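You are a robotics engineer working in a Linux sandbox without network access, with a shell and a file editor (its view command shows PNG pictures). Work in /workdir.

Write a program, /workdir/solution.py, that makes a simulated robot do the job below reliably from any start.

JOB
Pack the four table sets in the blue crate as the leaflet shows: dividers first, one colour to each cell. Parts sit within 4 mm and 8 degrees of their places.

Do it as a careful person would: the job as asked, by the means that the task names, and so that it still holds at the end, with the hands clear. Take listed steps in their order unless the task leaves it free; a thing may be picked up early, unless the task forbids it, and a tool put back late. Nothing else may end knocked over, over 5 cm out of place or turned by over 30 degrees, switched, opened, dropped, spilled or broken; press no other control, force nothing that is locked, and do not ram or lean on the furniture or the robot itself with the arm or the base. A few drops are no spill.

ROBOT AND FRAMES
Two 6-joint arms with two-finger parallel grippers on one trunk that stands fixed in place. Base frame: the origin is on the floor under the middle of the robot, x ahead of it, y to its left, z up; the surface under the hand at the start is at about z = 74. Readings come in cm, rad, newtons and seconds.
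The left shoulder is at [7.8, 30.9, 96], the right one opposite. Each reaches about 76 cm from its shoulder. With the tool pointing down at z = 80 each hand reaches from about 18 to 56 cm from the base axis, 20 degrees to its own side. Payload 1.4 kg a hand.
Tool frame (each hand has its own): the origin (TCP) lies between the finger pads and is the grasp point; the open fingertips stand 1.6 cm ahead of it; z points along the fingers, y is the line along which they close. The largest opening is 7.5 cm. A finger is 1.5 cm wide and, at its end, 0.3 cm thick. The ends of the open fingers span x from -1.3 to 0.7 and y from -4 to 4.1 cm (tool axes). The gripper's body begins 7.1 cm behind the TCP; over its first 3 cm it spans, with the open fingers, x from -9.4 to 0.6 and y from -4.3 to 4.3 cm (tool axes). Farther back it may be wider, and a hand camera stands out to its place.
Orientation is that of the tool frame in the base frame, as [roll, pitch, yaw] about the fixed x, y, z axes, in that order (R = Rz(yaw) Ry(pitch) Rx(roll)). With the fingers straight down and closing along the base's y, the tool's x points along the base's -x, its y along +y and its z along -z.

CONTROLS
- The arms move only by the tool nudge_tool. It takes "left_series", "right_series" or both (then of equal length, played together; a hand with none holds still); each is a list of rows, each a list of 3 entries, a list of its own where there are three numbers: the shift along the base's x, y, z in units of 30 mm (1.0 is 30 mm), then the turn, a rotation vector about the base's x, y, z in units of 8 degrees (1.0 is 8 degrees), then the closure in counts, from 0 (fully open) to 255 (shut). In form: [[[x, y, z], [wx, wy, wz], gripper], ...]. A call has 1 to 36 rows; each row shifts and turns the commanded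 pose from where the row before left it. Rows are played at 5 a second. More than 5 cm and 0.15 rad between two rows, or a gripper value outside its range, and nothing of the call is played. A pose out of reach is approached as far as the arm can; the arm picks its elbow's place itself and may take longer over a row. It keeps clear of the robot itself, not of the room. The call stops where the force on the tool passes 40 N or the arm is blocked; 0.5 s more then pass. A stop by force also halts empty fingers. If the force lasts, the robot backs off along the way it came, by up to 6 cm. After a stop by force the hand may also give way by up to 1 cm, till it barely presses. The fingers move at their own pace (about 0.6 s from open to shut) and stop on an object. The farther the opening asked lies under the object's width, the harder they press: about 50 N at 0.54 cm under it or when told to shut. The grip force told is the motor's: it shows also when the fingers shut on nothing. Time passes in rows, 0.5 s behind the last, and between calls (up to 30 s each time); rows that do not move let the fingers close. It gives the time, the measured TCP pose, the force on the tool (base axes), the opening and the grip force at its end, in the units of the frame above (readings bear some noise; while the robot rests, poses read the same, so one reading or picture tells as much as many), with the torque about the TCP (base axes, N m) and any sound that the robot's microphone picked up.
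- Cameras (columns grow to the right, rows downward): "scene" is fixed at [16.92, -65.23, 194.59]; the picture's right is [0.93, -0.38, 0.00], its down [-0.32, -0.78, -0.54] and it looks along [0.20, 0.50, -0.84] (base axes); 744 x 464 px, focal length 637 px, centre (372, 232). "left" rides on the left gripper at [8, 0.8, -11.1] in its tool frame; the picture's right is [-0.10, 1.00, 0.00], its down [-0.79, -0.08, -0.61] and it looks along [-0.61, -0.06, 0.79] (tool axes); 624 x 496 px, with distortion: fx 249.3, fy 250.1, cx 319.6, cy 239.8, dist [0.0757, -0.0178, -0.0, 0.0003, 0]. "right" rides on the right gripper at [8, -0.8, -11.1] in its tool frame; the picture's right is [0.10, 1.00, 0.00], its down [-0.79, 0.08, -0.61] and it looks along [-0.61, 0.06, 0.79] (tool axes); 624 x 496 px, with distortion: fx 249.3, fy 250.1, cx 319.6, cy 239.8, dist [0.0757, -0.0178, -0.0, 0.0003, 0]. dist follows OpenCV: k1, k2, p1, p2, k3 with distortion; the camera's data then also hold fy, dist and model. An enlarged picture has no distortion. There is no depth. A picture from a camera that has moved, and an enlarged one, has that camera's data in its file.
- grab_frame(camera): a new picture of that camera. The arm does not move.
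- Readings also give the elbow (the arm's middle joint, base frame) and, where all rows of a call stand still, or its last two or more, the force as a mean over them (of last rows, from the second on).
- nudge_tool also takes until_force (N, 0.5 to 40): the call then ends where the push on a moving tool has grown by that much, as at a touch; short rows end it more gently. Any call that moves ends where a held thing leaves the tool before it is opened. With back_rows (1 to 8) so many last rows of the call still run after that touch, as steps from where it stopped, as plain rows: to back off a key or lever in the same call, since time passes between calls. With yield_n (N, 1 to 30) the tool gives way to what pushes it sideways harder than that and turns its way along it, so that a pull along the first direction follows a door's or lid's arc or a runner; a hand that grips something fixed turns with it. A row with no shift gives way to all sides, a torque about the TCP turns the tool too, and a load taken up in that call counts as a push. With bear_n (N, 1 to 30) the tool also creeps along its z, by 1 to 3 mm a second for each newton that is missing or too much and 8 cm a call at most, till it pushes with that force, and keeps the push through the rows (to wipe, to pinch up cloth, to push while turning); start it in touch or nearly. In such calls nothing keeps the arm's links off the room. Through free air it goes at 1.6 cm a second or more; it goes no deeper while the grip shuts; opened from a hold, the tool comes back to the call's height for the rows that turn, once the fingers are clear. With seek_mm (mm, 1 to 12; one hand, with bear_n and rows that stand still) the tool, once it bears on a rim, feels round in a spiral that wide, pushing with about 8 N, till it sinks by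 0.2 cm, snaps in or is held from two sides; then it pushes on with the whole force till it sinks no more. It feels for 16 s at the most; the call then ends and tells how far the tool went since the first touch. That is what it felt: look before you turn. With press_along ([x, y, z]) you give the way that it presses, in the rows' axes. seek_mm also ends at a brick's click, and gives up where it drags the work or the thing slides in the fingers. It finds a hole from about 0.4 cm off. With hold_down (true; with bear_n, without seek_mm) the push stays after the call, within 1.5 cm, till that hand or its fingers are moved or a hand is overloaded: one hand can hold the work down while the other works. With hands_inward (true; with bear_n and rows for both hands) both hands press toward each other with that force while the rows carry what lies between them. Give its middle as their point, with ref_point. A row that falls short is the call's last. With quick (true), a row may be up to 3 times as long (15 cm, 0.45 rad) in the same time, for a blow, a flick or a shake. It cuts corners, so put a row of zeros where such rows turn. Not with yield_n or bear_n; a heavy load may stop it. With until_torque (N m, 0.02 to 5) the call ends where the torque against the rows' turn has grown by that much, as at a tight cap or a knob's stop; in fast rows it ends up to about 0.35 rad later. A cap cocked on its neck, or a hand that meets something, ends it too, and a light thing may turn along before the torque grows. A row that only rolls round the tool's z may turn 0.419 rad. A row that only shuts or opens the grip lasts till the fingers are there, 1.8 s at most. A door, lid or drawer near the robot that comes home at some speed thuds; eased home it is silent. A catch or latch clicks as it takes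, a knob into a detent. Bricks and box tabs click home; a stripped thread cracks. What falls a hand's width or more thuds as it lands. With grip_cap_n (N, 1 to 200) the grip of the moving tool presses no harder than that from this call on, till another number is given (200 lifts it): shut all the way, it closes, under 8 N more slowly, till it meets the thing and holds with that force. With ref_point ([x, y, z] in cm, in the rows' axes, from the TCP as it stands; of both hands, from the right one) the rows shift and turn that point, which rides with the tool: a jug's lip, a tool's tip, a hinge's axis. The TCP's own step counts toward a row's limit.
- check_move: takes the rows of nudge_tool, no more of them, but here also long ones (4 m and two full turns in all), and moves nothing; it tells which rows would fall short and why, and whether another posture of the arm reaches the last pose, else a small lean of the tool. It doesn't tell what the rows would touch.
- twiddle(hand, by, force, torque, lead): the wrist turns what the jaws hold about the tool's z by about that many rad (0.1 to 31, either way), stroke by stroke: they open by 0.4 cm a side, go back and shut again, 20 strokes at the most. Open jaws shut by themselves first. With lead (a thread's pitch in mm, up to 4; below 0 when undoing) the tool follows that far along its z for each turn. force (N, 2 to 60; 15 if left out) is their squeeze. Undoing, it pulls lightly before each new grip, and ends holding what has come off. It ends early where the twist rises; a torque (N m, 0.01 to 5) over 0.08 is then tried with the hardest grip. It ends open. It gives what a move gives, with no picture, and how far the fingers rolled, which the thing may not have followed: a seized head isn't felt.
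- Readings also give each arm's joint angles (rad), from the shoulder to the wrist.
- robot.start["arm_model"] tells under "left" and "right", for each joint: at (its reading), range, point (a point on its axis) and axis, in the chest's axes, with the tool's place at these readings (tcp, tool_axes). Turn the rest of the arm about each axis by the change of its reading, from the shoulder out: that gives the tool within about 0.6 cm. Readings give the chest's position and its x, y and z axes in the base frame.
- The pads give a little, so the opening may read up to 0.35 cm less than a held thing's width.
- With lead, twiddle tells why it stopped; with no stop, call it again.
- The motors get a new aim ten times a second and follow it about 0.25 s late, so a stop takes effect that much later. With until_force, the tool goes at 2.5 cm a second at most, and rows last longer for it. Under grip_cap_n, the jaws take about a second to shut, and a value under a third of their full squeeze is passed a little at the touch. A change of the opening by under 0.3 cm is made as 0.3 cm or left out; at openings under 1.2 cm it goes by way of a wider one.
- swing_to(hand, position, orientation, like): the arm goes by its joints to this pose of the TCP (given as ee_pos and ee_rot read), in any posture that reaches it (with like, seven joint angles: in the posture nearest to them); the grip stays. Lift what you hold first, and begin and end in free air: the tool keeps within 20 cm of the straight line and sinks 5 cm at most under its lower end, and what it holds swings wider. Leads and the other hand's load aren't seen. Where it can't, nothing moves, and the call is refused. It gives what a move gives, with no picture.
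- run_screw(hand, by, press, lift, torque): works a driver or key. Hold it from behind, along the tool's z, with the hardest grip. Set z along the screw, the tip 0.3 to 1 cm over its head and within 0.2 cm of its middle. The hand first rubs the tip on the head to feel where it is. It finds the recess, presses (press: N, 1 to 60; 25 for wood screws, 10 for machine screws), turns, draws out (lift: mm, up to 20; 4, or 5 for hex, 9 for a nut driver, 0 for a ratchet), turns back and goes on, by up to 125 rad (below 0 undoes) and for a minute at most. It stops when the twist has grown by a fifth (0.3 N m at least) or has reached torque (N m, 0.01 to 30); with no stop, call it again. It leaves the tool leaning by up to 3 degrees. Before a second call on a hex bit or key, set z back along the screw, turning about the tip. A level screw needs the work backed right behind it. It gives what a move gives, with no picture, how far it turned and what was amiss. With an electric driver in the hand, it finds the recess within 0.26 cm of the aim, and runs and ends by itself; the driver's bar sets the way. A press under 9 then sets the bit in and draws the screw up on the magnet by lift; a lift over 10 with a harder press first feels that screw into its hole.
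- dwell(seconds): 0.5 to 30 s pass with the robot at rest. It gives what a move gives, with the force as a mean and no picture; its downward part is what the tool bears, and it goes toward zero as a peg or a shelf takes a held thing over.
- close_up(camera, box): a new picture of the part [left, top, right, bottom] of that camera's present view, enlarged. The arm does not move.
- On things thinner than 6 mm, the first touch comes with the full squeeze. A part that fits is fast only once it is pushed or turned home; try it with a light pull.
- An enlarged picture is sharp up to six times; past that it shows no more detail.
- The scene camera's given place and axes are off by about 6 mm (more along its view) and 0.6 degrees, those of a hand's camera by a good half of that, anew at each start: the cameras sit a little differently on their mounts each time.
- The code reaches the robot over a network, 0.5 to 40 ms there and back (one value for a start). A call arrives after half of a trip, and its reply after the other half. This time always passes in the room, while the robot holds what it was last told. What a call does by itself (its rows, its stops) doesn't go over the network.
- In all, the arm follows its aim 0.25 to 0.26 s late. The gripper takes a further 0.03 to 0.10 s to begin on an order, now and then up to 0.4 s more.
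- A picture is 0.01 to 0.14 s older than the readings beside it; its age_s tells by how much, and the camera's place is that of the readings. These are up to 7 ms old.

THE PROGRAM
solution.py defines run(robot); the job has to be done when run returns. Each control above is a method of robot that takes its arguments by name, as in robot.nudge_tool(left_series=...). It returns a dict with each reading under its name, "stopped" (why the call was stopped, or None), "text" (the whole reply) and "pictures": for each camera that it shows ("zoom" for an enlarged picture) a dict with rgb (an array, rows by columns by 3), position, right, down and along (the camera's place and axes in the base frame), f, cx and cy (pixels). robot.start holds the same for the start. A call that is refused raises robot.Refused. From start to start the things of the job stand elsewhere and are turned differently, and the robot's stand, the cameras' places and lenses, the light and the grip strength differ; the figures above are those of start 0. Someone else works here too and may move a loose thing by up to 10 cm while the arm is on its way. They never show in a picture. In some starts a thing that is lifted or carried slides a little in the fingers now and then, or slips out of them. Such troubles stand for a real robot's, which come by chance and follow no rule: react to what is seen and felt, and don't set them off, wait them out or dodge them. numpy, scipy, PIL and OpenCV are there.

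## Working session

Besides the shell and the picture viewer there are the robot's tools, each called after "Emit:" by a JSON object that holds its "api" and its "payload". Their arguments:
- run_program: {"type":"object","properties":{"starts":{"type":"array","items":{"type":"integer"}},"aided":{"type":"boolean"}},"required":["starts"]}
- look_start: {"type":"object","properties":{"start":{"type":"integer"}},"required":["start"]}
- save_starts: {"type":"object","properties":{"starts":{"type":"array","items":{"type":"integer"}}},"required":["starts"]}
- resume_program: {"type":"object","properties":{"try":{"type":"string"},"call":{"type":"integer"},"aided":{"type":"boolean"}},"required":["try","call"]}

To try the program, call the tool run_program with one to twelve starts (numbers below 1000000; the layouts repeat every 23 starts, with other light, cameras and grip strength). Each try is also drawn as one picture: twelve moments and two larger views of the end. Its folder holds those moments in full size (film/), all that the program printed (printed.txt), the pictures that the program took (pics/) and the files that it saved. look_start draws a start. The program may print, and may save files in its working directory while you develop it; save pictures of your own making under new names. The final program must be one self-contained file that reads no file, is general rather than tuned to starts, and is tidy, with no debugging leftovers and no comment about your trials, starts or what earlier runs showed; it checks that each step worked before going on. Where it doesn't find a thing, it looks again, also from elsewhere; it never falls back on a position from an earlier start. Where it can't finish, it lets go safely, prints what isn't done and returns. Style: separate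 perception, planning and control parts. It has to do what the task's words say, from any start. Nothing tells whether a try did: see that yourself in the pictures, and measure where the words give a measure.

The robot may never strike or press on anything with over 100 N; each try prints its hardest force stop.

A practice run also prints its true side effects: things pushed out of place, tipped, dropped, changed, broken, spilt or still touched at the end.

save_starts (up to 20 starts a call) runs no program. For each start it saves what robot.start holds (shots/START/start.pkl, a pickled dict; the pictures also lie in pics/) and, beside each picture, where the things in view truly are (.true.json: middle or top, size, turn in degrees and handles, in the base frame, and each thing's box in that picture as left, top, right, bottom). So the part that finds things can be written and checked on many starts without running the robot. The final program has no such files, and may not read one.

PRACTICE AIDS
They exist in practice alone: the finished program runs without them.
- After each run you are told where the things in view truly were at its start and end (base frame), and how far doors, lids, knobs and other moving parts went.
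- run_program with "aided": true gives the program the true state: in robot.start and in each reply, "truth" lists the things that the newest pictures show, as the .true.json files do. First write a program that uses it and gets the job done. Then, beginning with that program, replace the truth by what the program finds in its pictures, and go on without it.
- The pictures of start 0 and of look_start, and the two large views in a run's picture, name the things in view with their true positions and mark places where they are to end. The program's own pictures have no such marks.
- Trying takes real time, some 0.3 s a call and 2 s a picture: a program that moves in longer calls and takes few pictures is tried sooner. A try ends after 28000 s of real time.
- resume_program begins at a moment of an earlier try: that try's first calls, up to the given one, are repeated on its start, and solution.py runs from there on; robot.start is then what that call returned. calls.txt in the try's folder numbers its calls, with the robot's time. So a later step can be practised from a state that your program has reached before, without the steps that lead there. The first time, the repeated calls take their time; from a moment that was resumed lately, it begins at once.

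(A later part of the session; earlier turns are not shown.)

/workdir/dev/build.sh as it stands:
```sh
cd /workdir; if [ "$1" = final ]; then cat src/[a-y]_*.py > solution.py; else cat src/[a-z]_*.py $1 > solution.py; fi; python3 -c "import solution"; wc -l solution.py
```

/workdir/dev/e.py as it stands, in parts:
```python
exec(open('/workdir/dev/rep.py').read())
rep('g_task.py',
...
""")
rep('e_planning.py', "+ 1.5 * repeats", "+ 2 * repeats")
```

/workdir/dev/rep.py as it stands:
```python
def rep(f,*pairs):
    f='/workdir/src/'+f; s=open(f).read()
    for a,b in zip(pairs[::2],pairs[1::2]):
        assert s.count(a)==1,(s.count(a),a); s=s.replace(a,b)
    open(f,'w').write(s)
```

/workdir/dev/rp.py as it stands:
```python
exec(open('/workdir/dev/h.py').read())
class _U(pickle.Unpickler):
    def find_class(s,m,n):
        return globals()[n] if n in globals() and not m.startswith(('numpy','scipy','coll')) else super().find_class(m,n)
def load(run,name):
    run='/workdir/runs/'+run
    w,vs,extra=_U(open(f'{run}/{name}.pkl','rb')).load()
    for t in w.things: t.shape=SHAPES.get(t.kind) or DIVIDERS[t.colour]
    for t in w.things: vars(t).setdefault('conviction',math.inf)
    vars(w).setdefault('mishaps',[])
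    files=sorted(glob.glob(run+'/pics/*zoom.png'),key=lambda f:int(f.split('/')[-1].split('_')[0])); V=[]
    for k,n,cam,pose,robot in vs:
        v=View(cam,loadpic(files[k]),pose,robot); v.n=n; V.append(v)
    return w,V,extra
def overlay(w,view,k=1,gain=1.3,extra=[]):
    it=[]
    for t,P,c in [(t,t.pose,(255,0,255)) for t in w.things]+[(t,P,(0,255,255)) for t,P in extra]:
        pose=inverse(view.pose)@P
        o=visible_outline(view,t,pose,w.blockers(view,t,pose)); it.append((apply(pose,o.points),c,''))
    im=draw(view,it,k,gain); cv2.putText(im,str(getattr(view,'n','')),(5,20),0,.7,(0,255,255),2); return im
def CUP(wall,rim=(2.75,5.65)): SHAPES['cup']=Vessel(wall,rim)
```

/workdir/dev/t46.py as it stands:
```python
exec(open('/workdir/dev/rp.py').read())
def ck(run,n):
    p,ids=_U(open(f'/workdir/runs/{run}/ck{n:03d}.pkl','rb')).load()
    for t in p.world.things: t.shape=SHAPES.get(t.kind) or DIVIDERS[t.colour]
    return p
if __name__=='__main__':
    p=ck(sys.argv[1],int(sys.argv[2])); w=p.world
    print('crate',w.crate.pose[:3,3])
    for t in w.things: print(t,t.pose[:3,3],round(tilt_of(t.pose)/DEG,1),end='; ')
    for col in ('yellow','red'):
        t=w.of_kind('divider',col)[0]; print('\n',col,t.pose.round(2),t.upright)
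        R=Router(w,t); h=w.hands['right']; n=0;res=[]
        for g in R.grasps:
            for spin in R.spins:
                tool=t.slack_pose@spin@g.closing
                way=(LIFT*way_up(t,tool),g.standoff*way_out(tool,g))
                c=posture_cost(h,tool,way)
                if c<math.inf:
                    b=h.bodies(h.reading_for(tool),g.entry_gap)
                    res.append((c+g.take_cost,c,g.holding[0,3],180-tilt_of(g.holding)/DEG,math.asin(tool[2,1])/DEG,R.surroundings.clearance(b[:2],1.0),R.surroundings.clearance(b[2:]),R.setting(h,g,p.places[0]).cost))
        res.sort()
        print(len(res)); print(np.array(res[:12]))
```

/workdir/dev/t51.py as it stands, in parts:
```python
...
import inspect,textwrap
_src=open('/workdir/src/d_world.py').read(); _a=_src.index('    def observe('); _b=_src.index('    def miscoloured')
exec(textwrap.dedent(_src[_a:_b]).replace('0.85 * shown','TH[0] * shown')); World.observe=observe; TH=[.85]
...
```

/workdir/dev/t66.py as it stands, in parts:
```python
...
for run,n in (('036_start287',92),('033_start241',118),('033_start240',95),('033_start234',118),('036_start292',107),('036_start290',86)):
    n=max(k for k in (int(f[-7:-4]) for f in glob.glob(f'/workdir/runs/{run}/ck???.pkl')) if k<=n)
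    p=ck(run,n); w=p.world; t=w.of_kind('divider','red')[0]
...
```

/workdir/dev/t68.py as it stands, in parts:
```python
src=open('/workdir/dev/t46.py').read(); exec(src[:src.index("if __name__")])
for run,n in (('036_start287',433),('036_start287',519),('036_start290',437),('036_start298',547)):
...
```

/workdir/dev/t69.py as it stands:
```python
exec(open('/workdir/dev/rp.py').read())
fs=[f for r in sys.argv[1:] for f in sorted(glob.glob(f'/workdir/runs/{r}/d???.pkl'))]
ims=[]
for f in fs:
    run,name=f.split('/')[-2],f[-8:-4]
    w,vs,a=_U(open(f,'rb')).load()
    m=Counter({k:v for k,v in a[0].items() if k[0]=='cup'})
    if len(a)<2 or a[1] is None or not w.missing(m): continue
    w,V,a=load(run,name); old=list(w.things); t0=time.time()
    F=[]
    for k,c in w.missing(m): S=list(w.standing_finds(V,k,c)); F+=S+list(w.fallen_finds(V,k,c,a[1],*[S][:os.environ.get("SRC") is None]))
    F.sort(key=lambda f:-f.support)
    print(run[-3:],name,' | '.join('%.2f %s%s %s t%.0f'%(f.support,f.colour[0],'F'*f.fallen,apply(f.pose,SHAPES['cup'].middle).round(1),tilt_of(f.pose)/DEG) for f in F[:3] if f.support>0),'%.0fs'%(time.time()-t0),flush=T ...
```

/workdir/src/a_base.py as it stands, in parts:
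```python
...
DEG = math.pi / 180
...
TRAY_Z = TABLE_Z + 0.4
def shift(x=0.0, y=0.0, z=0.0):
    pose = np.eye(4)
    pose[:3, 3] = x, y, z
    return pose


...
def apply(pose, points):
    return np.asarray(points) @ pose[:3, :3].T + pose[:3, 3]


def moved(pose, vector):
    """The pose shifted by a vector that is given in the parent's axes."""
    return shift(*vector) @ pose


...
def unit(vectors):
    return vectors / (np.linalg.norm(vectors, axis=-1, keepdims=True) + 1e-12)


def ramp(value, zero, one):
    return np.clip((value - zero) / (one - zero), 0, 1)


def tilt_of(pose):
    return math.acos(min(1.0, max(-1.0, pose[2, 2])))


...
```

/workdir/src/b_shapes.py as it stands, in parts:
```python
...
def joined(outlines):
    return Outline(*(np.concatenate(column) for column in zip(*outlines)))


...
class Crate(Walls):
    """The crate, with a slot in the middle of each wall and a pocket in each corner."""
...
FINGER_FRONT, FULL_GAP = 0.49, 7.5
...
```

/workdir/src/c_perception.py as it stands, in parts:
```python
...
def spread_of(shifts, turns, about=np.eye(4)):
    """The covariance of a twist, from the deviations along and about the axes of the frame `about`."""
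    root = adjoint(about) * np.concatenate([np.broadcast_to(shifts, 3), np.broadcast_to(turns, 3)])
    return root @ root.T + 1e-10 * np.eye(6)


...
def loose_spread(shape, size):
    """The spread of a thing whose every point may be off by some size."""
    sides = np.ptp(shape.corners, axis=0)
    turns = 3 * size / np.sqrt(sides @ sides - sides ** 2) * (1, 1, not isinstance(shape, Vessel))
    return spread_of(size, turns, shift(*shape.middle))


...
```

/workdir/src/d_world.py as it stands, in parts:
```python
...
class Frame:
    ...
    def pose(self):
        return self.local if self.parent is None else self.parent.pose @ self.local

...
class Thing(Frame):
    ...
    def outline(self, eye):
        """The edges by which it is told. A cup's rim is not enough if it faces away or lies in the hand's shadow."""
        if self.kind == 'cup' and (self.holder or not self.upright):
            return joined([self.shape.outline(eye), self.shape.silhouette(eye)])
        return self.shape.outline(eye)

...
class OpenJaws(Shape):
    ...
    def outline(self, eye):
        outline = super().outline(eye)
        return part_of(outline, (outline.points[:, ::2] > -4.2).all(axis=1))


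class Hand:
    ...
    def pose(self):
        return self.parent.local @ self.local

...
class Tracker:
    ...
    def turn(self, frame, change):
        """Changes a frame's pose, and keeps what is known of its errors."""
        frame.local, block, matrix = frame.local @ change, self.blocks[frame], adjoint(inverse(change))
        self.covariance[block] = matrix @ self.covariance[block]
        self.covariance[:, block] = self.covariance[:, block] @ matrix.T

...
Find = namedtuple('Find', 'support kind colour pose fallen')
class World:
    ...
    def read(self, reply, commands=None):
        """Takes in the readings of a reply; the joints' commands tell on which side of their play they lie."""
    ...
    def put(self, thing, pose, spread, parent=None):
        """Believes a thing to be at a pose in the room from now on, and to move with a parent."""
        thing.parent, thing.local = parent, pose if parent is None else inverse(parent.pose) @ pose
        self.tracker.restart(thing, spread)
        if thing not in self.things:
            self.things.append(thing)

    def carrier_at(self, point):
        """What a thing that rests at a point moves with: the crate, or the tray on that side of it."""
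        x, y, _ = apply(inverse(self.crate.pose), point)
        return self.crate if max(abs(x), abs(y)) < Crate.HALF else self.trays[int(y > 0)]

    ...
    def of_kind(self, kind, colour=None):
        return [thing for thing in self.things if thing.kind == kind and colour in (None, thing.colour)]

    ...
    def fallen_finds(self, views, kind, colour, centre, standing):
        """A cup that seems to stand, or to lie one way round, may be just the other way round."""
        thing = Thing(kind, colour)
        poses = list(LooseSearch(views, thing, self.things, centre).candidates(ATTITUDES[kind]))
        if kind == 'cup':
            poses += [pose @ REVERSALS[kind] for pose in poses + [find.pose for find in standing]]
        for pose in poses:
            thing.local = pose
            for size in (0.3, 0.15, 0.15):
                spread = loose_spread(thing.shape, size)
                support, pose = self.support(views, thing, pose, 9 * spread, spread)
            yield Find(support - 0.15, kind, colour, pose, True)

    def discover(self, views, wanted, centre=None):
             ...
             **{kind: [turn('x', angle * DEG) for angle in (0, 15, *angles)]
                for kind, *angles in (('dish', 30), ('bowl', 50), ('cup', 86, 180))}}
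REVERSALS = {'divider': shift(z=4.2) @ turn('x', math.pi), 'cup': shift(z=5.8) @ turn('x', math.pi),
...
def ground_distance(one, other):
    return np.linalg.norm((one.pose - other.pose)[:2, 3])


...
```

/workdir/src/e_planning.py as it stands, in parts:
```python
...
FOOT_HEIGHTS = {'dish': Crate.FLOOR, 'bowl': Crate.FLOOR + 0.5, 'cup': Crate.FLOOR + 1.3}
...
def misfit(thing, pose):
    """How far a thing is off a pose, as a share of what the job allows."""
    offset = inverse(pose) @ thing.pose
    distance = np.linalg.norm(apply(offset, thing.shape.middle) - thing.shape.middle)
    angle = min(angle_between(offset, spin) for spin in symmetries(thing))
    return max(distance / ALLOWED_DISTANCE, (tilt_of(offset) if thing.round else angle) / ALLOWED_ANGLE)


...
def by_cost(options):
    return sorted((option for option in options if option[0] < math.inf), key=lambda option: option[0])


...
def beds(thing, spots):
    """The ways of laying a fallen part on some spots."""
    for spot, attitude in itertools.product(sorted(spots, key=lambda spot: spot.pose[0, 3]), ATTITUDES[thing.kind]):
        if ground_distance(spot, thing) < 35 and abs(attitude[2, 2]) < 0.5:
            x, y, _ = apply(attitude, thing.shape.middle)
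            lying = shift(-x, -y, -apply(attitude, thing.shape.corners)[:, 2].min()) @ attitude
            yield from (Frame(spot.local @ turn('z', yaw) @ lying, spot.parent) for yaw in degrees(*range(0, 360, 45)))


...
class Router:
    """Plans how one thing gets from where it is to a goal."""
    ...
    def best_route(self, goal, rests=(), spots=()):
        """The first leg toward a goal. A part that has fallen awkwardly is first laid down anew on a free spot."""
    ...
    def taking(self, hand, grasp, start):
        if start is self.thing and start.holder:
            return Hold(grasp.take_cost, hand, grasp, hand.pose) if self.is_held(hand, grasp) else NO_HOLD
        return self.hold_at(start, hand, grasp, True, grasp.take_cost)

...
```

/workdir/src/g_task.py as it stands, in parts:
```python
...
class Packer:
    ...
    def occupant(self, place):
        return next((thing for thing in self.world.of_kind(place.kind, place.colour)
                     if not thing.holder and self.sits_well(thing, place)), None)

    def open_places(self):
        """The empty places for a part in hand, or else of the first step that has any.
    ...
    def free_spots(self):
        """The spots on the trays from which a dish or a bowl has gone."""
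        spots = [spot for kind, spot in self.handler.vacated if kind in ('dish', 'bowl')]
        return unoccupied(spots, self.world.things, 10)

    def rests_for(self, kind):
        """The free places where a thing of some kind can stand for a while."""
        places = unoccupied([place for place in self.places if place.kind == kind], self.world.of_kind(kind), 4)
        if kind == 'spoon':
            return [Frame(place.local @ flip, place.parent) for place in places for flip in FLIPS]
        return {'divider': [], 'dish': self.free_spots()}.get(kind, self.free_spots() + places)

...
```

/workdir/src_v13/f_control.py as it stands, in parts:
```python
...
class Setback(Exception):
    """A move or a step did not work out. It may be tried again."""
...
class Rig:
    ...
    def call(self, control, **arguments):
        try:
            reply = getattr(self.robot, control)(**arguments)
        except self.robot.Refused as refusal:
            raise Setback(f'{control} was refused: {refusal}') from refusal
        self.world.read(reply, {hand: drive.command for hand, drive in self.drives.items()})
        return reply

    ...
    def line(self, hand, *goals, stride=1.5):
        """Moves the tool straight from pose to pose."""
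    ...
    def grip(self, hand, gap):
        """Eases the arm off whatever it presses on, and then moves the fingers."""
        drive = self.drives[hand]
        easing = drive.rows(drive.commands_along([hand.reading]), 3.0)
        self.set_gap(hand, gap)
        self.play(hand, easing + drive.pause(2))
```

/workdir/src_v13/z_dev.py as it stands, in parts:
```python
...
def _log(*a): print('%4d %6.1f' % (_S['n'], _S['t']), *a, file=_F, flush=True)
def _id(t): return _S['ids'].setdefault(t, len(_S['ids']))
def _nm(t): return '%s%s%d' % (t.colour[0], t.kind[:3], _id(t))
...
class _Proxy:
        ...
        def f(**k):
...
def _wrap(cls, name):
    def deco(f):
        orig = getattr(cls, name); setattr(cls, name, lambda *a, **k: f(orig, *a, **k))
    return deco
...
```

View /workdir/dev/a.png

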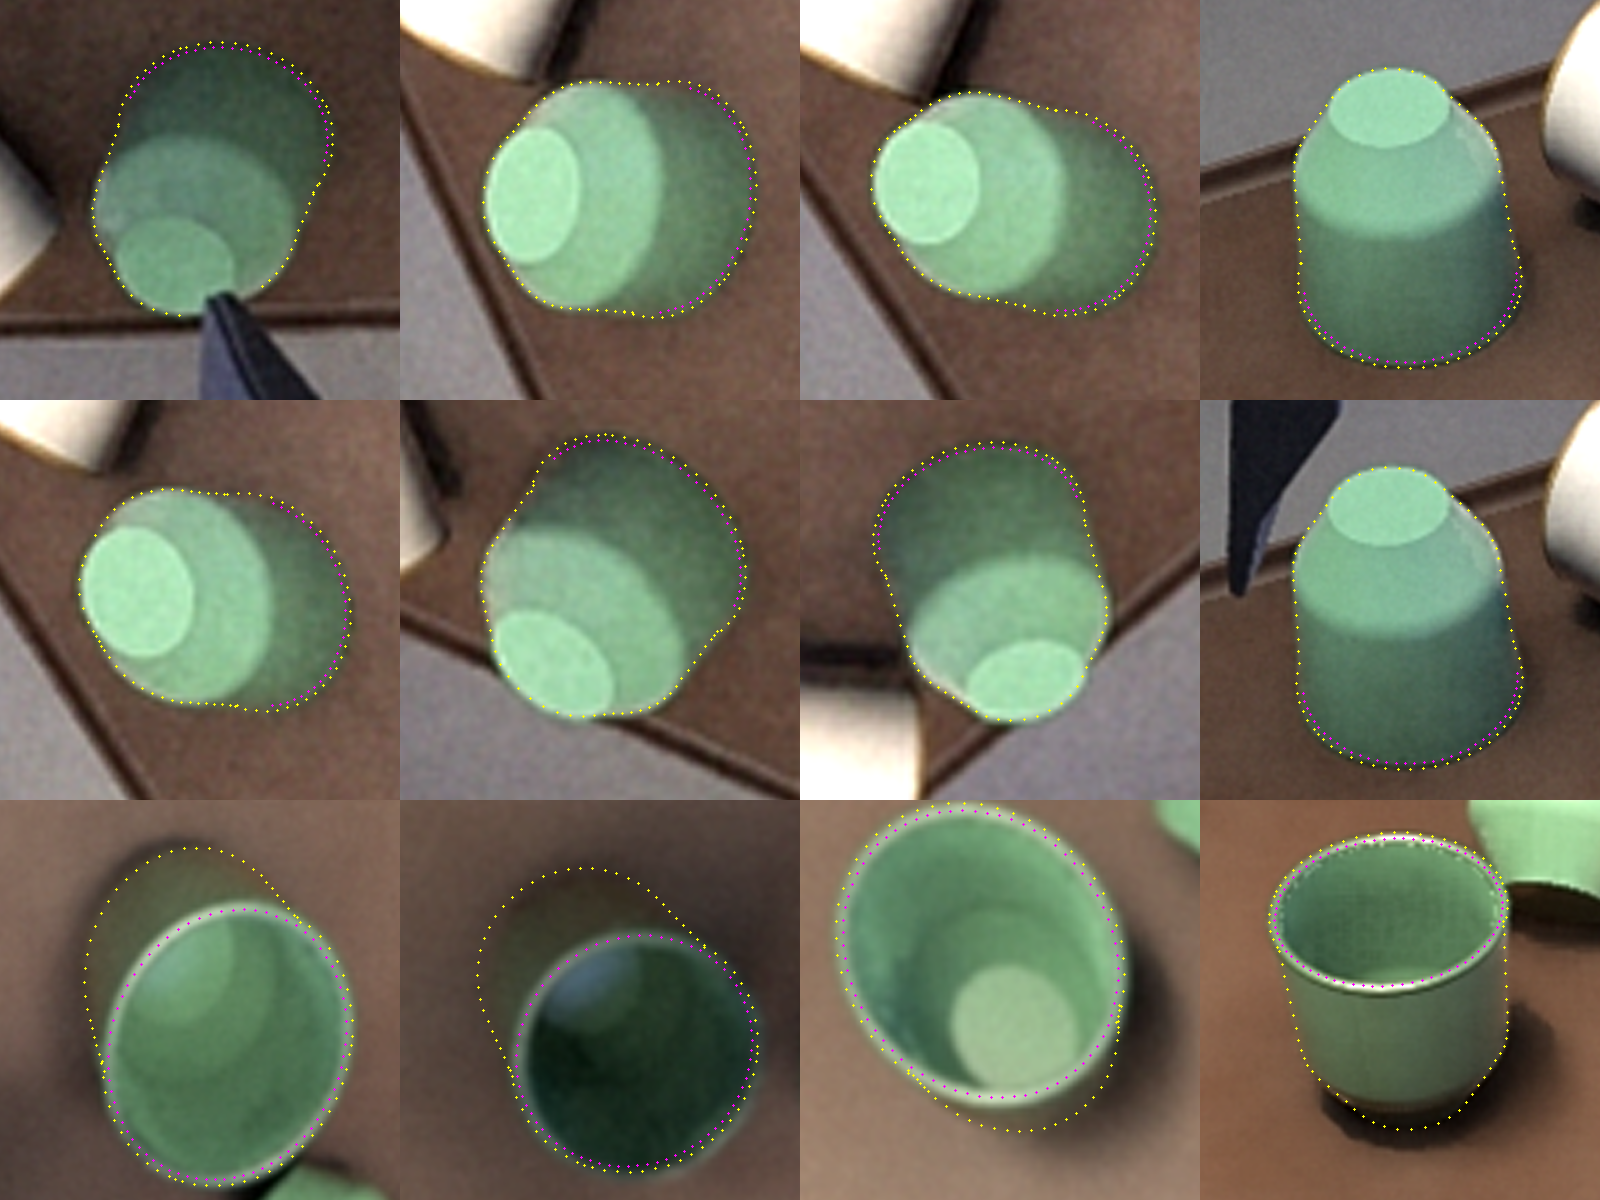

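```bash
cd /workdir; cat > /tmp/e6.py <<'E'
exec(open('/workdir/dev/rep.py').read())
rep('c_perception.py','''(1, 1, not isinstance(shape, Vessel))''','''(1, 1, 0.1 if isinstance(shape, Vessel) else 1)''')
rep('d_world.py','''        if self.kind == 'cup' and (self.holder or not self.upright):
            return joined([self.shape.outline(eye), self.shape.silhouette(eye)])
''','''        if self.kind == 'cup' and (self.holder or not self.upright):
            return joined([self.shape.outline(eye)] * int(eye[2] > self.shape.rim_z) + [self.shape.silhouette(eye)])
''','''('cup', 86, 180)''','''('cup', 60, 87, 180)''')
rep('e_planning.py','abs(attitude[2, 2]) < 0.5:','abs(attitude[2, 2]) < 0.3:')
E
python3 /tmp/e6.py; (python3 dev/t69.py 036_start283 036_start298 > /tmp/a.txt &) ; python3 dev/t69.py 036_start280 > /tmp/b.txt; sleep 15; cat /tmp/a.txt /tmp/b.txt | cut -c1-130 | grep -v "^... d...  [0-9]*s"
```

```text
283 d486 0.89 wF [59.8 67.2 77. ] t87 5s
283 d512 0.78 gF [53.  62.5 76.9] t176 | 0.77 gF [52.9 62.4 77.2] t176 | 0.74 gF [53.  62.4 77.1] t177 5s
283 d531 1.34 gF [51.7 67.7 77.5] t175 | 1.32 gF [51.6 67.6 77.6] t176 | 1.31 gF [51.7 67.7 77.5] t176 5s
283 d575 1.34 gF [51.7 67.7 77.4] t177 | 1.31 gF [51.7 67.7 77.4] t177 | 1.28 gF [51.7 67.7 77.4] t177 5s
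283 d582 1.01 gF [51.8 67.8 77.3] t174 | 1.01 gF [51.8 67.8 77.2] t175 | 0.99 gF [51.8 67.8 77.3] t175 6s
283 d589 0.25 gF [51.7 67.6 77.5] t177 | 0.24 gF [51.7 67.6 77.6] t177 | 0.24 gF [ 61.8 105.5  78.7] t145 5s
283 d596 1.38 gF [51.7 67.7 77.4] t175 | 1.36 gF [51.8 67.9 77.2] t175 | 1.34 gF [51.6 67.5 77.6] t175 5s
283 d661 1.36 gF [51.9 68.2 76.9] t176 | 1.36 gF [51.8 68.1 77.2] t176 | 1.35 gF [51.8 68.  77.3] t176 5s
283 d668 1.26 gF [51.8 67.8 77.3] t177 | 1.26 gF [51.8 67.8 77.3] t177 | 1.25 gF [51.8 67.9 77.3] t173 5s
283 d675 1.23 gF [51.7 67.8 77.4] t177 | 1.20 gF [51.8 67.8 77.4] t178 | 1.17 gF [51.8 67.8 77.4] t178 4s
283 d694 1.31 gF [51.7 67.9 77.3] t176 | 1.30 gF [51.7 67.9 77.3] t177 | 1.30 gF [51.8 68.  77.1] t176 5s
283 d701 1.10 gF [51.6 67.7 77.5] t177 | 1.09 gF [51.6 67.7 77.5] t177 | 1.08 gF [51.6 67.8 77.3] t177 5s
283 d708 0.76 gF [51.7 67.8 77.3] t176 | 0.01 gF [ 61.8 103.4  82.4] t53 5s
283 d715 1.27 gF [51.7 67.8 77.3] t174 | 1.26 gF [51.8 67.8 77.3] t174 | 1.25 gF [51.7 67.7 77.5] t175 5s
283 d734 1.18 gF [51.8 68.  77.2] t178 | 1.17 gF [51.7 68.  77.2] t179 | 1.16 gF [51.8 68.  77.2] t179 5s
283 d741 0.93 gF [51.8 67.6 77.5] t174 | 0.93 gF [51.8 67.7 77.4] t174 | 0.93 gF [51.8 67.8 77.3] t174 4s
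283 d760 1.30 gF [51.6 67.7 77.3] t176 | 1.27 gF [51.6 67.5 77.5] t176 | 1.27 gF [51.6 67.5 77.6] t176 5s
283 d767 1.24 gF [51.7 67.9 77.3] t178 | 1.22 gF [51.6 67.8 77.4] t177 | 1.15 gF [51.6 67.7 77.6] t177 6s
283 d774 1.05 gF [51.8 67.9 77.3] t177 | 0.13 gF [51.  68.2 76.4] t111 | 0.03 gF [ 62.1 104.5  81.5] t47 4s
283 d781 0.79 gF [51.7 67.9 77.4] t176 | 0.78 gF [51.8 68.  77.2] t178 | 0.78 gF [51.7 67.9 77.4] t177 4s
283 d800 1.39 gF [51.5 67.7 77.5] t175 | 1.39 gF [51.6 67.7 77.4] t174 | 1.36 gF [51.6 67.7 77.4] t175 5s
298 d463 1.02 wF [55.6 63.6 77.5] t59 | 0.76 wF [55.4 63.4 78. ] t58 5s
298 d482 1.16 wF [55.7 63.7 77.1] t61 5s
298 d501 1.21 wF [55.8 63.6 77.1] t60 | 1.18 wF [55.6 63.6 77.4] t60 | 0.75 wF [55.6 63.6 77.3] t141 5s
298 d555 0.70 g [55.7 45.2 77.3] t0 | 0.68 gF [55.7 45.2 79.6] t157 | 0.63 gF [55.7 45.2 77.2] t0 4s
280 d536 1.02 g [54.9 50.5 77.3] t0 | 0.92 gF [54.9 50.5 77.3] t1 | 0.91 gF [54.9 50.5 77.3] t1 5s
280 d555 0.70 gF [62.8 54.6 77.1] t58 | 0.30 gF [62.9 54.7 77.6] t175 5s
280 d562 0.04 gF [63.2 55.  77.6] t165 5s
280 d570 0.44 gF [62.7 54.5 77.1] t58 | 0.13 gF [63.2 55.  77.5] t154 5s
280 d619 0.88 wF [57.8 45.1 77.2] t88 | 0.30 wF [58.  45.1 77.2] t164 | 0.29 wF [58.  45.1 77. ] t141 10s
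280 d626 0.45 gF [62.8 54.8 76.9] t69 | 0.01 gF [63.1 55.  77.3] t174 4s
280 d634 0.04 gF [62.6 54.4 78.3] t148 5s
280 d705 1.08 gF [51.5 56.3 76.8] t86 | 1.00 gF [51.1 55.7 77.6] t89 | 0.20 gF [50.9 55.8 78.1] t119 5s
280 d726 0.59 gF [63.1 55.3 76.6] t58 5s
280 d745 0.90 gF [62.9 55.  76.9] t58 | 0.04 gF [63.  55.  76.5] t121 5s
280 d752 0.66 gF [62.9 55.  76.8] t62 | 0.12 gF [62.3 54.  79.4] t155 | 0.04 gF [62.4 54.1 79.2] t153 4s
280 d759 0.05 gF [61.8 54.8 78.4] t122 4s
280 d766 0.18 gF [62.5 54.7 78.5] t159 | 0.14 gF [62.9 55.  76.7] t118 | 0.13 gF [62.1 54.4 79. ] t157 4s
280 d796 0.10 gF [62.5 54.7 77.3] t128 5s
280 d815 0.19 gF [50.8 56.  78.9] t138 | 0.13 gF [51.5 57.  77.6] t163 | 0.02 gF [51.  56.2 78.3] t137 5s
280 d822 0.27 gF [62.9 54.8 77.1] t55 5s
280 d919 0.00 gF [61.4 54.7 78.3] t123 4s
280 d926 0.08 gF [62.6 54.8 77.3] t118 4s
280 d940 0.33 gF [62.7 54.8 78.6] t153 | 0.22 gF [62.3 54.4 78. ] t113 | 0.03 gF [62.8 54.9 77.3] t124 3s
280 d969 0.32 gF [41.9 11.6 80.8] t44 | 0.19 gF [41.7 11.9 81.7] t166 | 0.18 gF [41.2 11.5 81. ] t45 3s
280 d987 0.67 gF [62.7 54.9 77. ] t59 5s
```

```bash
cd /workdir; cat > /tmp/e7.py <<'E'
exec(open('/workdir/dev/rep.py').read())
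rep('d_world.py','''            yield Find(support - 0.15, kind, colour, pose, True)
''','''            aloft = ramp(apply(pose, thing.shape.corners)[:, 2].min() - TRAY_Z, 0.5, 1.5)
            doubt = 0.15 + 0.2 * aloft * (self.carrier_at(pose[:3, 3]) is not self.crate)
            yield Find(support - doubt, kind, colour, pose, True)
''')
E
python3 /tmp/e7.py; cat > dev/t71.py <<'E'
src=open('/workdir/dev/t46.py').read(); exec(src[:src.index("if __name__")])
run=sys.argv[1]; n=int(sys.argv[2])
n=max(k for k in (int(f[-7:-4]) for f in glob.glob(f'/workdir/runs/{run}/ck???.pkl')) if k<=n)
p=ck(run,n); w=p.world; rng=np.random.default_rng(0)
t=[c for c in w.of_kind('cup') if not c.in_crate][0]; home=t.pose[:3,3]; par=t.parent
goal=next(q for q in p.open_places() if q.colour==t.colour)
for tilt in (180,60,87):
  for k in range(6):
    A=turn('z',rng.uniform(0,6.3))@turn('x',tilt*DEG); m=apply(A,t.shape.middle); xy=home[:2]+(rng.uniform(-16,-7),rng.uniform(-8,3))
    w.put(t,shift(*(xy-m[:2]),TRAY_Z-apply(A,t.shape.corners)[:,2].min())@A,spread_of(.1,.01),par); t0=time.time(); o=''
    for leg in range(5):
        r=Router(w,t).best_route(goal,p.rests_for('cup'),p.free_spots())
        if not r.take: o+=' XXX'; break
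        H=r.take.grasp.holding
        o+=' [%.0f g%.0f/%.1f ->t%.0f]'%(r.cost,-math.atan2(H[0,2],-H[2,2])/DEG,H[2,3],tilt_of(r.stop.pose)/DEG)
        if r.stop is goal: break
        w.put(t,r.stop.pose,spread_of(.1,.01),r.stop.parent)
    print(tilt,xy.round(),A[:3,2].round(1),o,'%.0fs'%(time.time()-t0),flush=True)
E
(timeout 400 python3 dev/t71.py 036_start283 450 > /tmp/a.txt &); timeout 400 python3 dev/t71.py 036_start298 437 > /tmp/b.txt; sleep 10; cat /tmp/a.txt /tmp/b.txt
```

```text
180 [49. 38.] [-0.  0. -1.]  XXX 0s
180 [54. 47.] [ 0. -0. -1.]  [12 g-135/2.7 ->t87] [6 g-55/5.2 ->t0] [0 g-24/5.7 ->t0] 4s
180 [53. 43.] [-0.  0. -1.]  XXX 0s
180 [54. 37.] [-0. -0. -1.]  XXX 0s
180 [47. 45.] [-0. -0. -1.]  [12 g-135/2.7 ->t87] [6 g-55/5.2 ->t0] [0 g-24/5.7 ->t0] 3s
180 [54. 43.] [ 0. -0. -1.]  XXX 0s
60 [50. 38.] [0.8 0.3 0.5]  XXX 0s
60 [53. 44.] [ 0.6 -0.6  0.5]  XXX 0s
60 [50. 48.] [-0.6  0.6  0.5]  [0 g-24/5.7 ->t0] 0s
60 [53. 44.] [-0.1 -0.9  0.5]  [6 g54/5.9 ->t0] [0 g-24/5.7 ->t0] 1s
60 [50. 39.] [-0.8  0.3  0.5]  XXX 0s
60 [51. 41.] [-0.9  0.1  0.5]  XXX 0s
87 [55. 48.] [0.1 1.  0.1]  [10 g100/6.0 ->t87] [5 g47/5.9 ->t0] [0 g-24/5.7 ->t0] 1s
87 [52. 41.] [0.8 0.6 0.1]  XXX 0s
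87 [50. 42.] [-0.6  0.8  0.1]  [5 g-44/5.4 ->t0] 0s
87 [49. 44.] [-0.6 -0.8  0.1]  XXX 0s
87 [54. 46.] [ 0.5 -0.9  0.1]  [9 g100/6.0 ->t87] [5 g47/5.9 ->t0] [0 g-24/5.7 ->t0] 1s
87 [54. 38.] [ 1.  -0.1  0.1]  XXX 0s
180 [44. 33.] [-0.  0. -1.]  XXX 0s
180 [49. 42.] [ 0. -0. -1.]  [11 g-135/2.7 ->t87] [4 g-55/5.2 ->t0] [0 g-12/5.8 ->t0] 2s
180 [48. 38.] [-0.  0. -1.]  [13 g-135/2.7 ->t87] [4 g-55/5.2 ->t0] [0 g-12/5.8 ->t0] 3s
180 [49. 32.] [-0. -0. -1.]  XXX 0s
180 [42. 40.] [-0. -0. -1.]  [11 g-135/2.7 ->t87] [4 g-55/5.2 ->t0] [0 g-12/5.8 ->t0] 1s
180 [49. 38.] [ 0. -0. -1.]  [11 g-135/2.7 ->t87] [4 g-55/5.2 ->t0] [0 g-12/5.8 ->t0] 2s
60 [45. 32.] [0.8 0.3 0.5]  XXX 0s
60 [48. 39.] [ 0.6 -0.6  0.5]  XXX 0s
60 [45. 43.] [-0.6  0.6  0.5]  [0 g-12/5.8 ->t0] 0s
60 [48. 39.] [-0.1 -0.9  0.5]  [6 g54/5.9 ->t0] [0 g-12/5.8 ->t0] 1s
60 [45. 34.] [-0.8  0.3  0.5]  XXX 0s
60 [46. 36.] [-0.9  0.1  0.5]  XXX 0s
87 [50. 42.] [0.1 1.  0.1]  [10 g100/6.0 ->t87] [8 g62/6.0 ->t0] [0 g-12/5.8 ->t0] 1s
87 [47. 36.] [0.8 0.6 0.1]  XXX 0s
87 [45. 36.] [-0.6  0.8  0.1]  [5 g-50/5.3 ->t0] [0 g-12/5.8 ->t0] 1s
87 [44. 39.] [-0.6 -0.8  0.1]  XXX 0s
87 [49. 41.] [ 0.5 -0.9  0.1]  [12 g100/6.0 ->t87] [8 g62/6.0 ->t0] [0 g-12/5.8 ->t0] 1s
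87 [49. 33.] [ 1.  -0.1  0.1]  XXX 0s
```

```bash
cd /workdir; sed -i 's/rng.uniform(-16,-7),rng.uniform(-8,3)/rng.uniform(-13,-6.5),rng.uniform(1,22)/; s/range(6)/range(9)/' dev/t71.py; (timeout 400 python3 dev/t71.py 036_start283 450 > /tmp/a.txt &); timeout 400 python3 dev/t71.py 036_start298 437 > /tmp/b.txt; sleep 10; cat /tmp/a.txt; grep XXX /tmp/b.txt
```

```text
180 [51. 47.] [-0.  0. -1.]  [12 g-135/2.7 ->t87] [6 g-55/5.2 ->t0] [0 g-24/5.7 ->t0] 4s
180 [55. 65.] [ 0. -0. -1.]  [16 g-135/2.7 ->t87] [6 g-55/5.2 ->t0] [0 g-24/5.7 ->t0] 4s
180 [54. 58.] [-0.  0. -1.]  [13 g-135/2.7 ->t87] [6 g-55/5.2 ->t0] [0 g-24/5.7 ->t0] 3s
180 [55. 46.] [-0. -0. -1.]  [12 g-135/2.7 ->t87] [6 g-55/5.2 ->t0] [0 g-24/5.7 ->t0] 4s
180 [50. 62.] [-0. -0. -1.]  [12 g-135/2.7 ->t87] [6 g-55/5.2 ->t0] [0 g-24/5.7 ->t0] 4s
180 [55. 58.] [ 0. -0. -1.]  [16 g-135/2.7 ->t87] [6 g-55/5.2 ->t0] [0 g-24/5.7 ->t0] 3s
180 [52. 47.] [ 0.  0. -1.]  [12 g-135/2.7 ->t87] [6 g-55/5.2 ->t0] [0 g-24/5.7 ->t0] 4s
180 [54. 60.] [ 0. -0. -1.]  [13 g-135/2.7 ->t87] [6 g-55/5.2 ->t0] [0 g-24/5.7 ->t0] 3s
180 [52. 67.] [-0.  0. -1.]  [16 g-135/2.7 ->t87] [6 g-55/5.2 ->t0] [0 g-24/5.7 ->t0] 4s
60 [54. 60.] [-0.1 -0.9  0.5]  [0 g-24/5.7 ->t0] 0s
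60 [52. 49.] [-0.8  0.3  0.5]  [0 g-24/5.7 ->t0] 0s
60 [53. 53.] [-0.9  0.1  0.5]  [0 g-24/5.7 ->t0] 0s
60 [55. 66.] [0.1 0.9 0.5]  [9 g-85/4.7 ->t87] [6 g-55/5.2 ->t0] [0 g-24/5.7 ->t0] 2s
60 [53. 53.] [0.7 0.5 0.5]  [8 g-105/4.7 ->t87] [6 g-55/5.2 ->t0] [0 g-24/5.7 ->t0] 2s
60 [52. 54.] [-0.5  0.7  0.5]  [0 g-24/5.7 ->t0] 0s
60 [51. 59.] [-0.5 -0.7  0.5]  [2 g-24/5.7 ->t0] 0s
60 [55. 63.] [ 0.4 -0.7  0.5]  [6 g54/5.9 ->t0] [0 g-24/5.7 ->t0] 1s
60 [55. 47.] [ 0.9 -0.1  0.5]  [8 g-105/4.7 ->t87] [6 g-55/5.2 ->t0] [0 g-24/5.7 ->t0] 2s
87 [51. 56.] [0.9 0.5 0.1]  [8 g-105/4.7 ->t87] [6 g-55/5.2 ->t0] [0 g-24/5.7 ->t0] 2s
87 [51. 47.] [-1.  -0.3  0.1]  [6 g54/5.9 ->t0] [0 g-24/5.7 ->t0] 0s
87 [51. 48.] [0.6 0.8 0.1]  [8 g-105/4.7 ->t87] [6 g-55/5.2 ->t0] [0 g-24/5.7 ->t0] 2s
87 [51. 52.] [0.4 0.9 0.1]  XXX 0s
```

```bash
cd /workdir; tail -4 /tmp/a.txt; cat > dev/t72.py <<'E'
src=open('/workdir/dev/t46.py').read(); exec(src[:src.index("if __name__")])
run='036_start283'; n=450
n=max(k for k in (int(f[-7:-4]) for f in glob.glob(f'/workdir/runs/{run}/ck???.pkl')) if k<=n)
p=ck(run,n); w=p.world; rng=np.random.default_rng(0)
t=[c for c in w.of_kind('cup') if not c.in_crate][0]; home=t.pose[:3,3]; par=t.parent
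print([c.pose[:2,3].round() for c in w.of_kind('cup')])
for xy in ((51,52),(56,52),(56,64),(62.6,45),(62,41)):
  o=''
  for yaw in range(0,360,30):
    A=turn('z',(yaw+90)*DEG)@turn('x',87*DEG); m=apply(A,t.shape.middle)
    w.put(t,shift(*(xy-m[:2]),TRAY_Z-apply(A,t.shape.corners)[:,2].min())@A,spread_of(.1,.01),par)
    R=Router(w,t); hs=by_cost(R.taking(h,g,t) for h in R.hands for g in R.grasps)
    o+=' %d:%s'%(yaw,','.join('%.0f'%(math.atan2(h.grasp.holding[0,2],-h.grasp.holding[2,2])/DEG) for h in hs))
  print(xy,o,[s.pose[:2,3].round() for s in p.free_spots() if ground_distance(s,t)<35])
E
python3 dev/t72.py
```

```text
87 [54. 66.] [ 0.6 -0.8  0.1]  XXX 0s
87 [56. 57.] [0.4 0.9 0.1]  XXX 0s
87 [54. 67.] [0.4 0.9 0.1]  [10 g-135/2.7 ->t87] [6 g-55/5.2 ->t0] [0 g-24/5.7 ->t0] 3s
87 [53. 62.] [-0.3 -1.   0.1]  [5 g47/5.9 ->t0] [0 g-24/5.7 ->t0] 1s
[array([63., 45.]), array([63., 69.]), array([63., 53.]), array([63., 61.])]
(51, 52)  0:105,120,135 30:105,120,135 60:105,120 90:105,85,120 120:-80,85,65,105,-62,-100,55,51,-54,58,61,-47,120 150:50,-80,-62,-54,-47,55,44,58,-100,61,51,65,44 180:-80,-62,-54,-47 210:-80,-62,-54,-47 240:-80,-62,-100 270:-62,-80,-100,85,-54,65 300:-100,120,105,-80,85,-125,135,-62 330:105,120,135,85,-125 [array([52., 64.]), array([40., 64.]), array([40., 51.])]
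(56, 52)  0:135 30:135 60: 90: 120:65,85,51,-80,55,105,58,-62 150:-62,-54,-47,-80,50,55,44,51,58 180:-62,-54,-47,-80 210:-62,-54,-47,-80 240:-62,-80 270:85,-47,-80,-62,65 300: 330:135 [array([52., 64.]), array([40., 64.]), array([40., 51.])]
(56, 64)  0:135 30:135 60: 90: 120: 150:65,55,51,58,-62,85 180:-47,-54,-62 210:-54,-47,-62 240:-47,-54,-62 270: 300: 330:-100 [array([40., 64.]), array([40., 51.]), array([52., 51.])]
(62.6, 45)  0: 30: 60: 90: 120:-80 150: 180: 210: 240:-62 270: 300: 330: [array([52., 64.]), array([40., 64.]), array([40., 51.]), array([52., 51.])]
(62, 41)  0: 30: 60: 90:105,-80 120: 150: 180: 210: 240: 270: 300: 330: [array([52., 64.]), array([40., 64.]), array([40., 51.]), array([52., 51.])]
```

```bash
cd /workdir; cat dev/x6.py; (SRC=src_v13 python3 dev/t6.py div,dis,bow,cup,spo 0 2 3 7 11 16 18 21 > /tmp/a.txt &); python3 dev/t6.py div,dis,bow,cup,spo 0 2 3 7 11 16 18 21 > /tmp/b.txt; sleep 8; diff <(sed 's/ [0-9]*s$//' /tmp/a.txt | tr ' ' '\n') <(sed 's/ [0-9]*s$//' /tmp/b.txt| tr ' ' '\n') | tr '\n' ' '; wc -l /tmp/a.txt /tmp/b.txt; cut -c1-330 /tmp/b.txt | tail -3
```

```text
_MAXSB = 16
_CNT = Counter(); _RNG = np.random.default_rng()
FOOT_HEIGHTS['bowl'] = Crate.FLOOR
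@_wrap(Packer, 'open_places')
def _(o, p): return next(filter(None, ([q for q in st if not p.occupant(q)] for st in (p.steps[3], p.steps[5]))), [])
@_wrap(Packer, 'sits_well')
def _(o, p, t, q): return misfit(t, q.pose) < 3 if t.round else o(p, t, q)
@_wrap(Handler, 'draw_out')
def _(o, p, t, hold, held):
    fresh = t.kind == 'spoon' and t.upright and not t.in_crate
    o(p, t, hold, held)
    if fresh and _CNT['spoon'] < 3:
        _CNT['spoon'] += 1; h = hold.hand
        p.rig.line(h, moved(h.pose, (_RNG.uniform(-3, 3), _RNG.uniform(4, 14), 0)))
        _log('TEXT DROPPING', _nm(t))
        p.rig.grip(h, min(FULL_GAP, h.gap + 1.5)); p.rig.call('dwell', seconds=0.6); p.rig.grip(h, 0)
        raise Setback('the held thing left the tool')
50,51c50 < cL1.4t35 < cL1.4t35 --- > cL1.6t35 52a52 > cL1.1t35    8 /tmp/a.txt
   8 /tmp/b.txt
  16 total
16 [54 27]  dR5.0H(o-10 t45 l5 e0.79)(o-6 t8 l0 e1.09) dR7.3H(o-10 t45 l12 e0.73)(o-6 t8 l0 e1.45) dL0.2 dL0.1 dL0.1 dL0.1 bL0.0 bL0.0 bL0.0 bL0.0 cL3.0t58>L0.0t12 cL1.4t50>L0.0t12 cL2.8t44 cL1.1t35 sR4.8e>L3.9e sL0.4>L4.0e sL3.4 sL1.4 9s
18 [40 12]  dR0.6(o-3 t22 l0 e1.26) dR0.8(o-3 t22 l2 e1.07) dL0.1 dL0.1 dL0.1 dL0.1 bR0.0 bL0.0 bL0.0 bR0.0 cL0.8t24 cL0.4t0 cL0.2t24 cL0.0t12 sL0.4>L0.9 sR0.1>L0.0 sR1.7 sR0.2 4s
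21 [44 27]  dR1.5H(o-10 t45 l0 e1.14)(o-6 t8 l0 e1.77) dR2.2H(o-10 t45 l2 e0.90)(o-6 t8 l0 e2.01) dL0.1 dL0.1 dL0.1 dL0.1 bL0.0 bL0.0 bL0.0 bL0.0 cL4.0t44 cL1.5t35 cL1.2t35 cL0.8t24 sR0.3>L1.6 sR3.3 sL1.4 sL1.0 6s
```

```bash
cd /workdir; cat > dev/x8.py <<'E'
_MAXSB = 14
_CNT = Counter(); _RNG = np.random.default_rng()
FOOT_HEIGHTS['bowl'] = Crate.FLOOR; FOOT_HEIGHTS['cup'] = Crate.FLOOR + 0.8
@_wrap(Packer, 'open_places')
def _(o, p): return next(filter(None, ([q for q in st if not p.occupant(q)] for st in (p.steps[3], p.steps[4]))), [])
@_wrap(Packer, 'sits_well')
def _(o, p, t, q): return misfit(t, q.pose) < 2
@_wrap(Handler, 'draw_out')
def _(o, p, t, hold, held):
    fresh = t.kind == 'cup' and t.upright and not t.in_crate and _id(t) < 18
    o(p, t, hold, held)
    if fresh and _CNT['cup'] < 3:
        _CNT['cup'] += 1
        h = hold.hand; a = _RNG.uniform(0.3, 1); toward = unit((p.world.crate.pose - h.pose)[:3, 3] * (1, 0.2, 0))
        p.rig.line(h, moved(h.pose, a * (10 * toward + 1.5 * Z)) @ turn('y', _RNG.uniform(0, 0.5)))
        _log('TEXT DROPPING', _nm(t), round(a, 2))
        p.rig.grip(h, min(FULL_GAP, h.gap + 1.2)); p.rig.call('dwell', seconds=0.6); p.rig.grip(h, 0)
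        raise Setback('the held thing left the tool')
E
sh dev/build.sh dev/x8.py; cp -r src src_v14
```

```text
2885 solution.py
```

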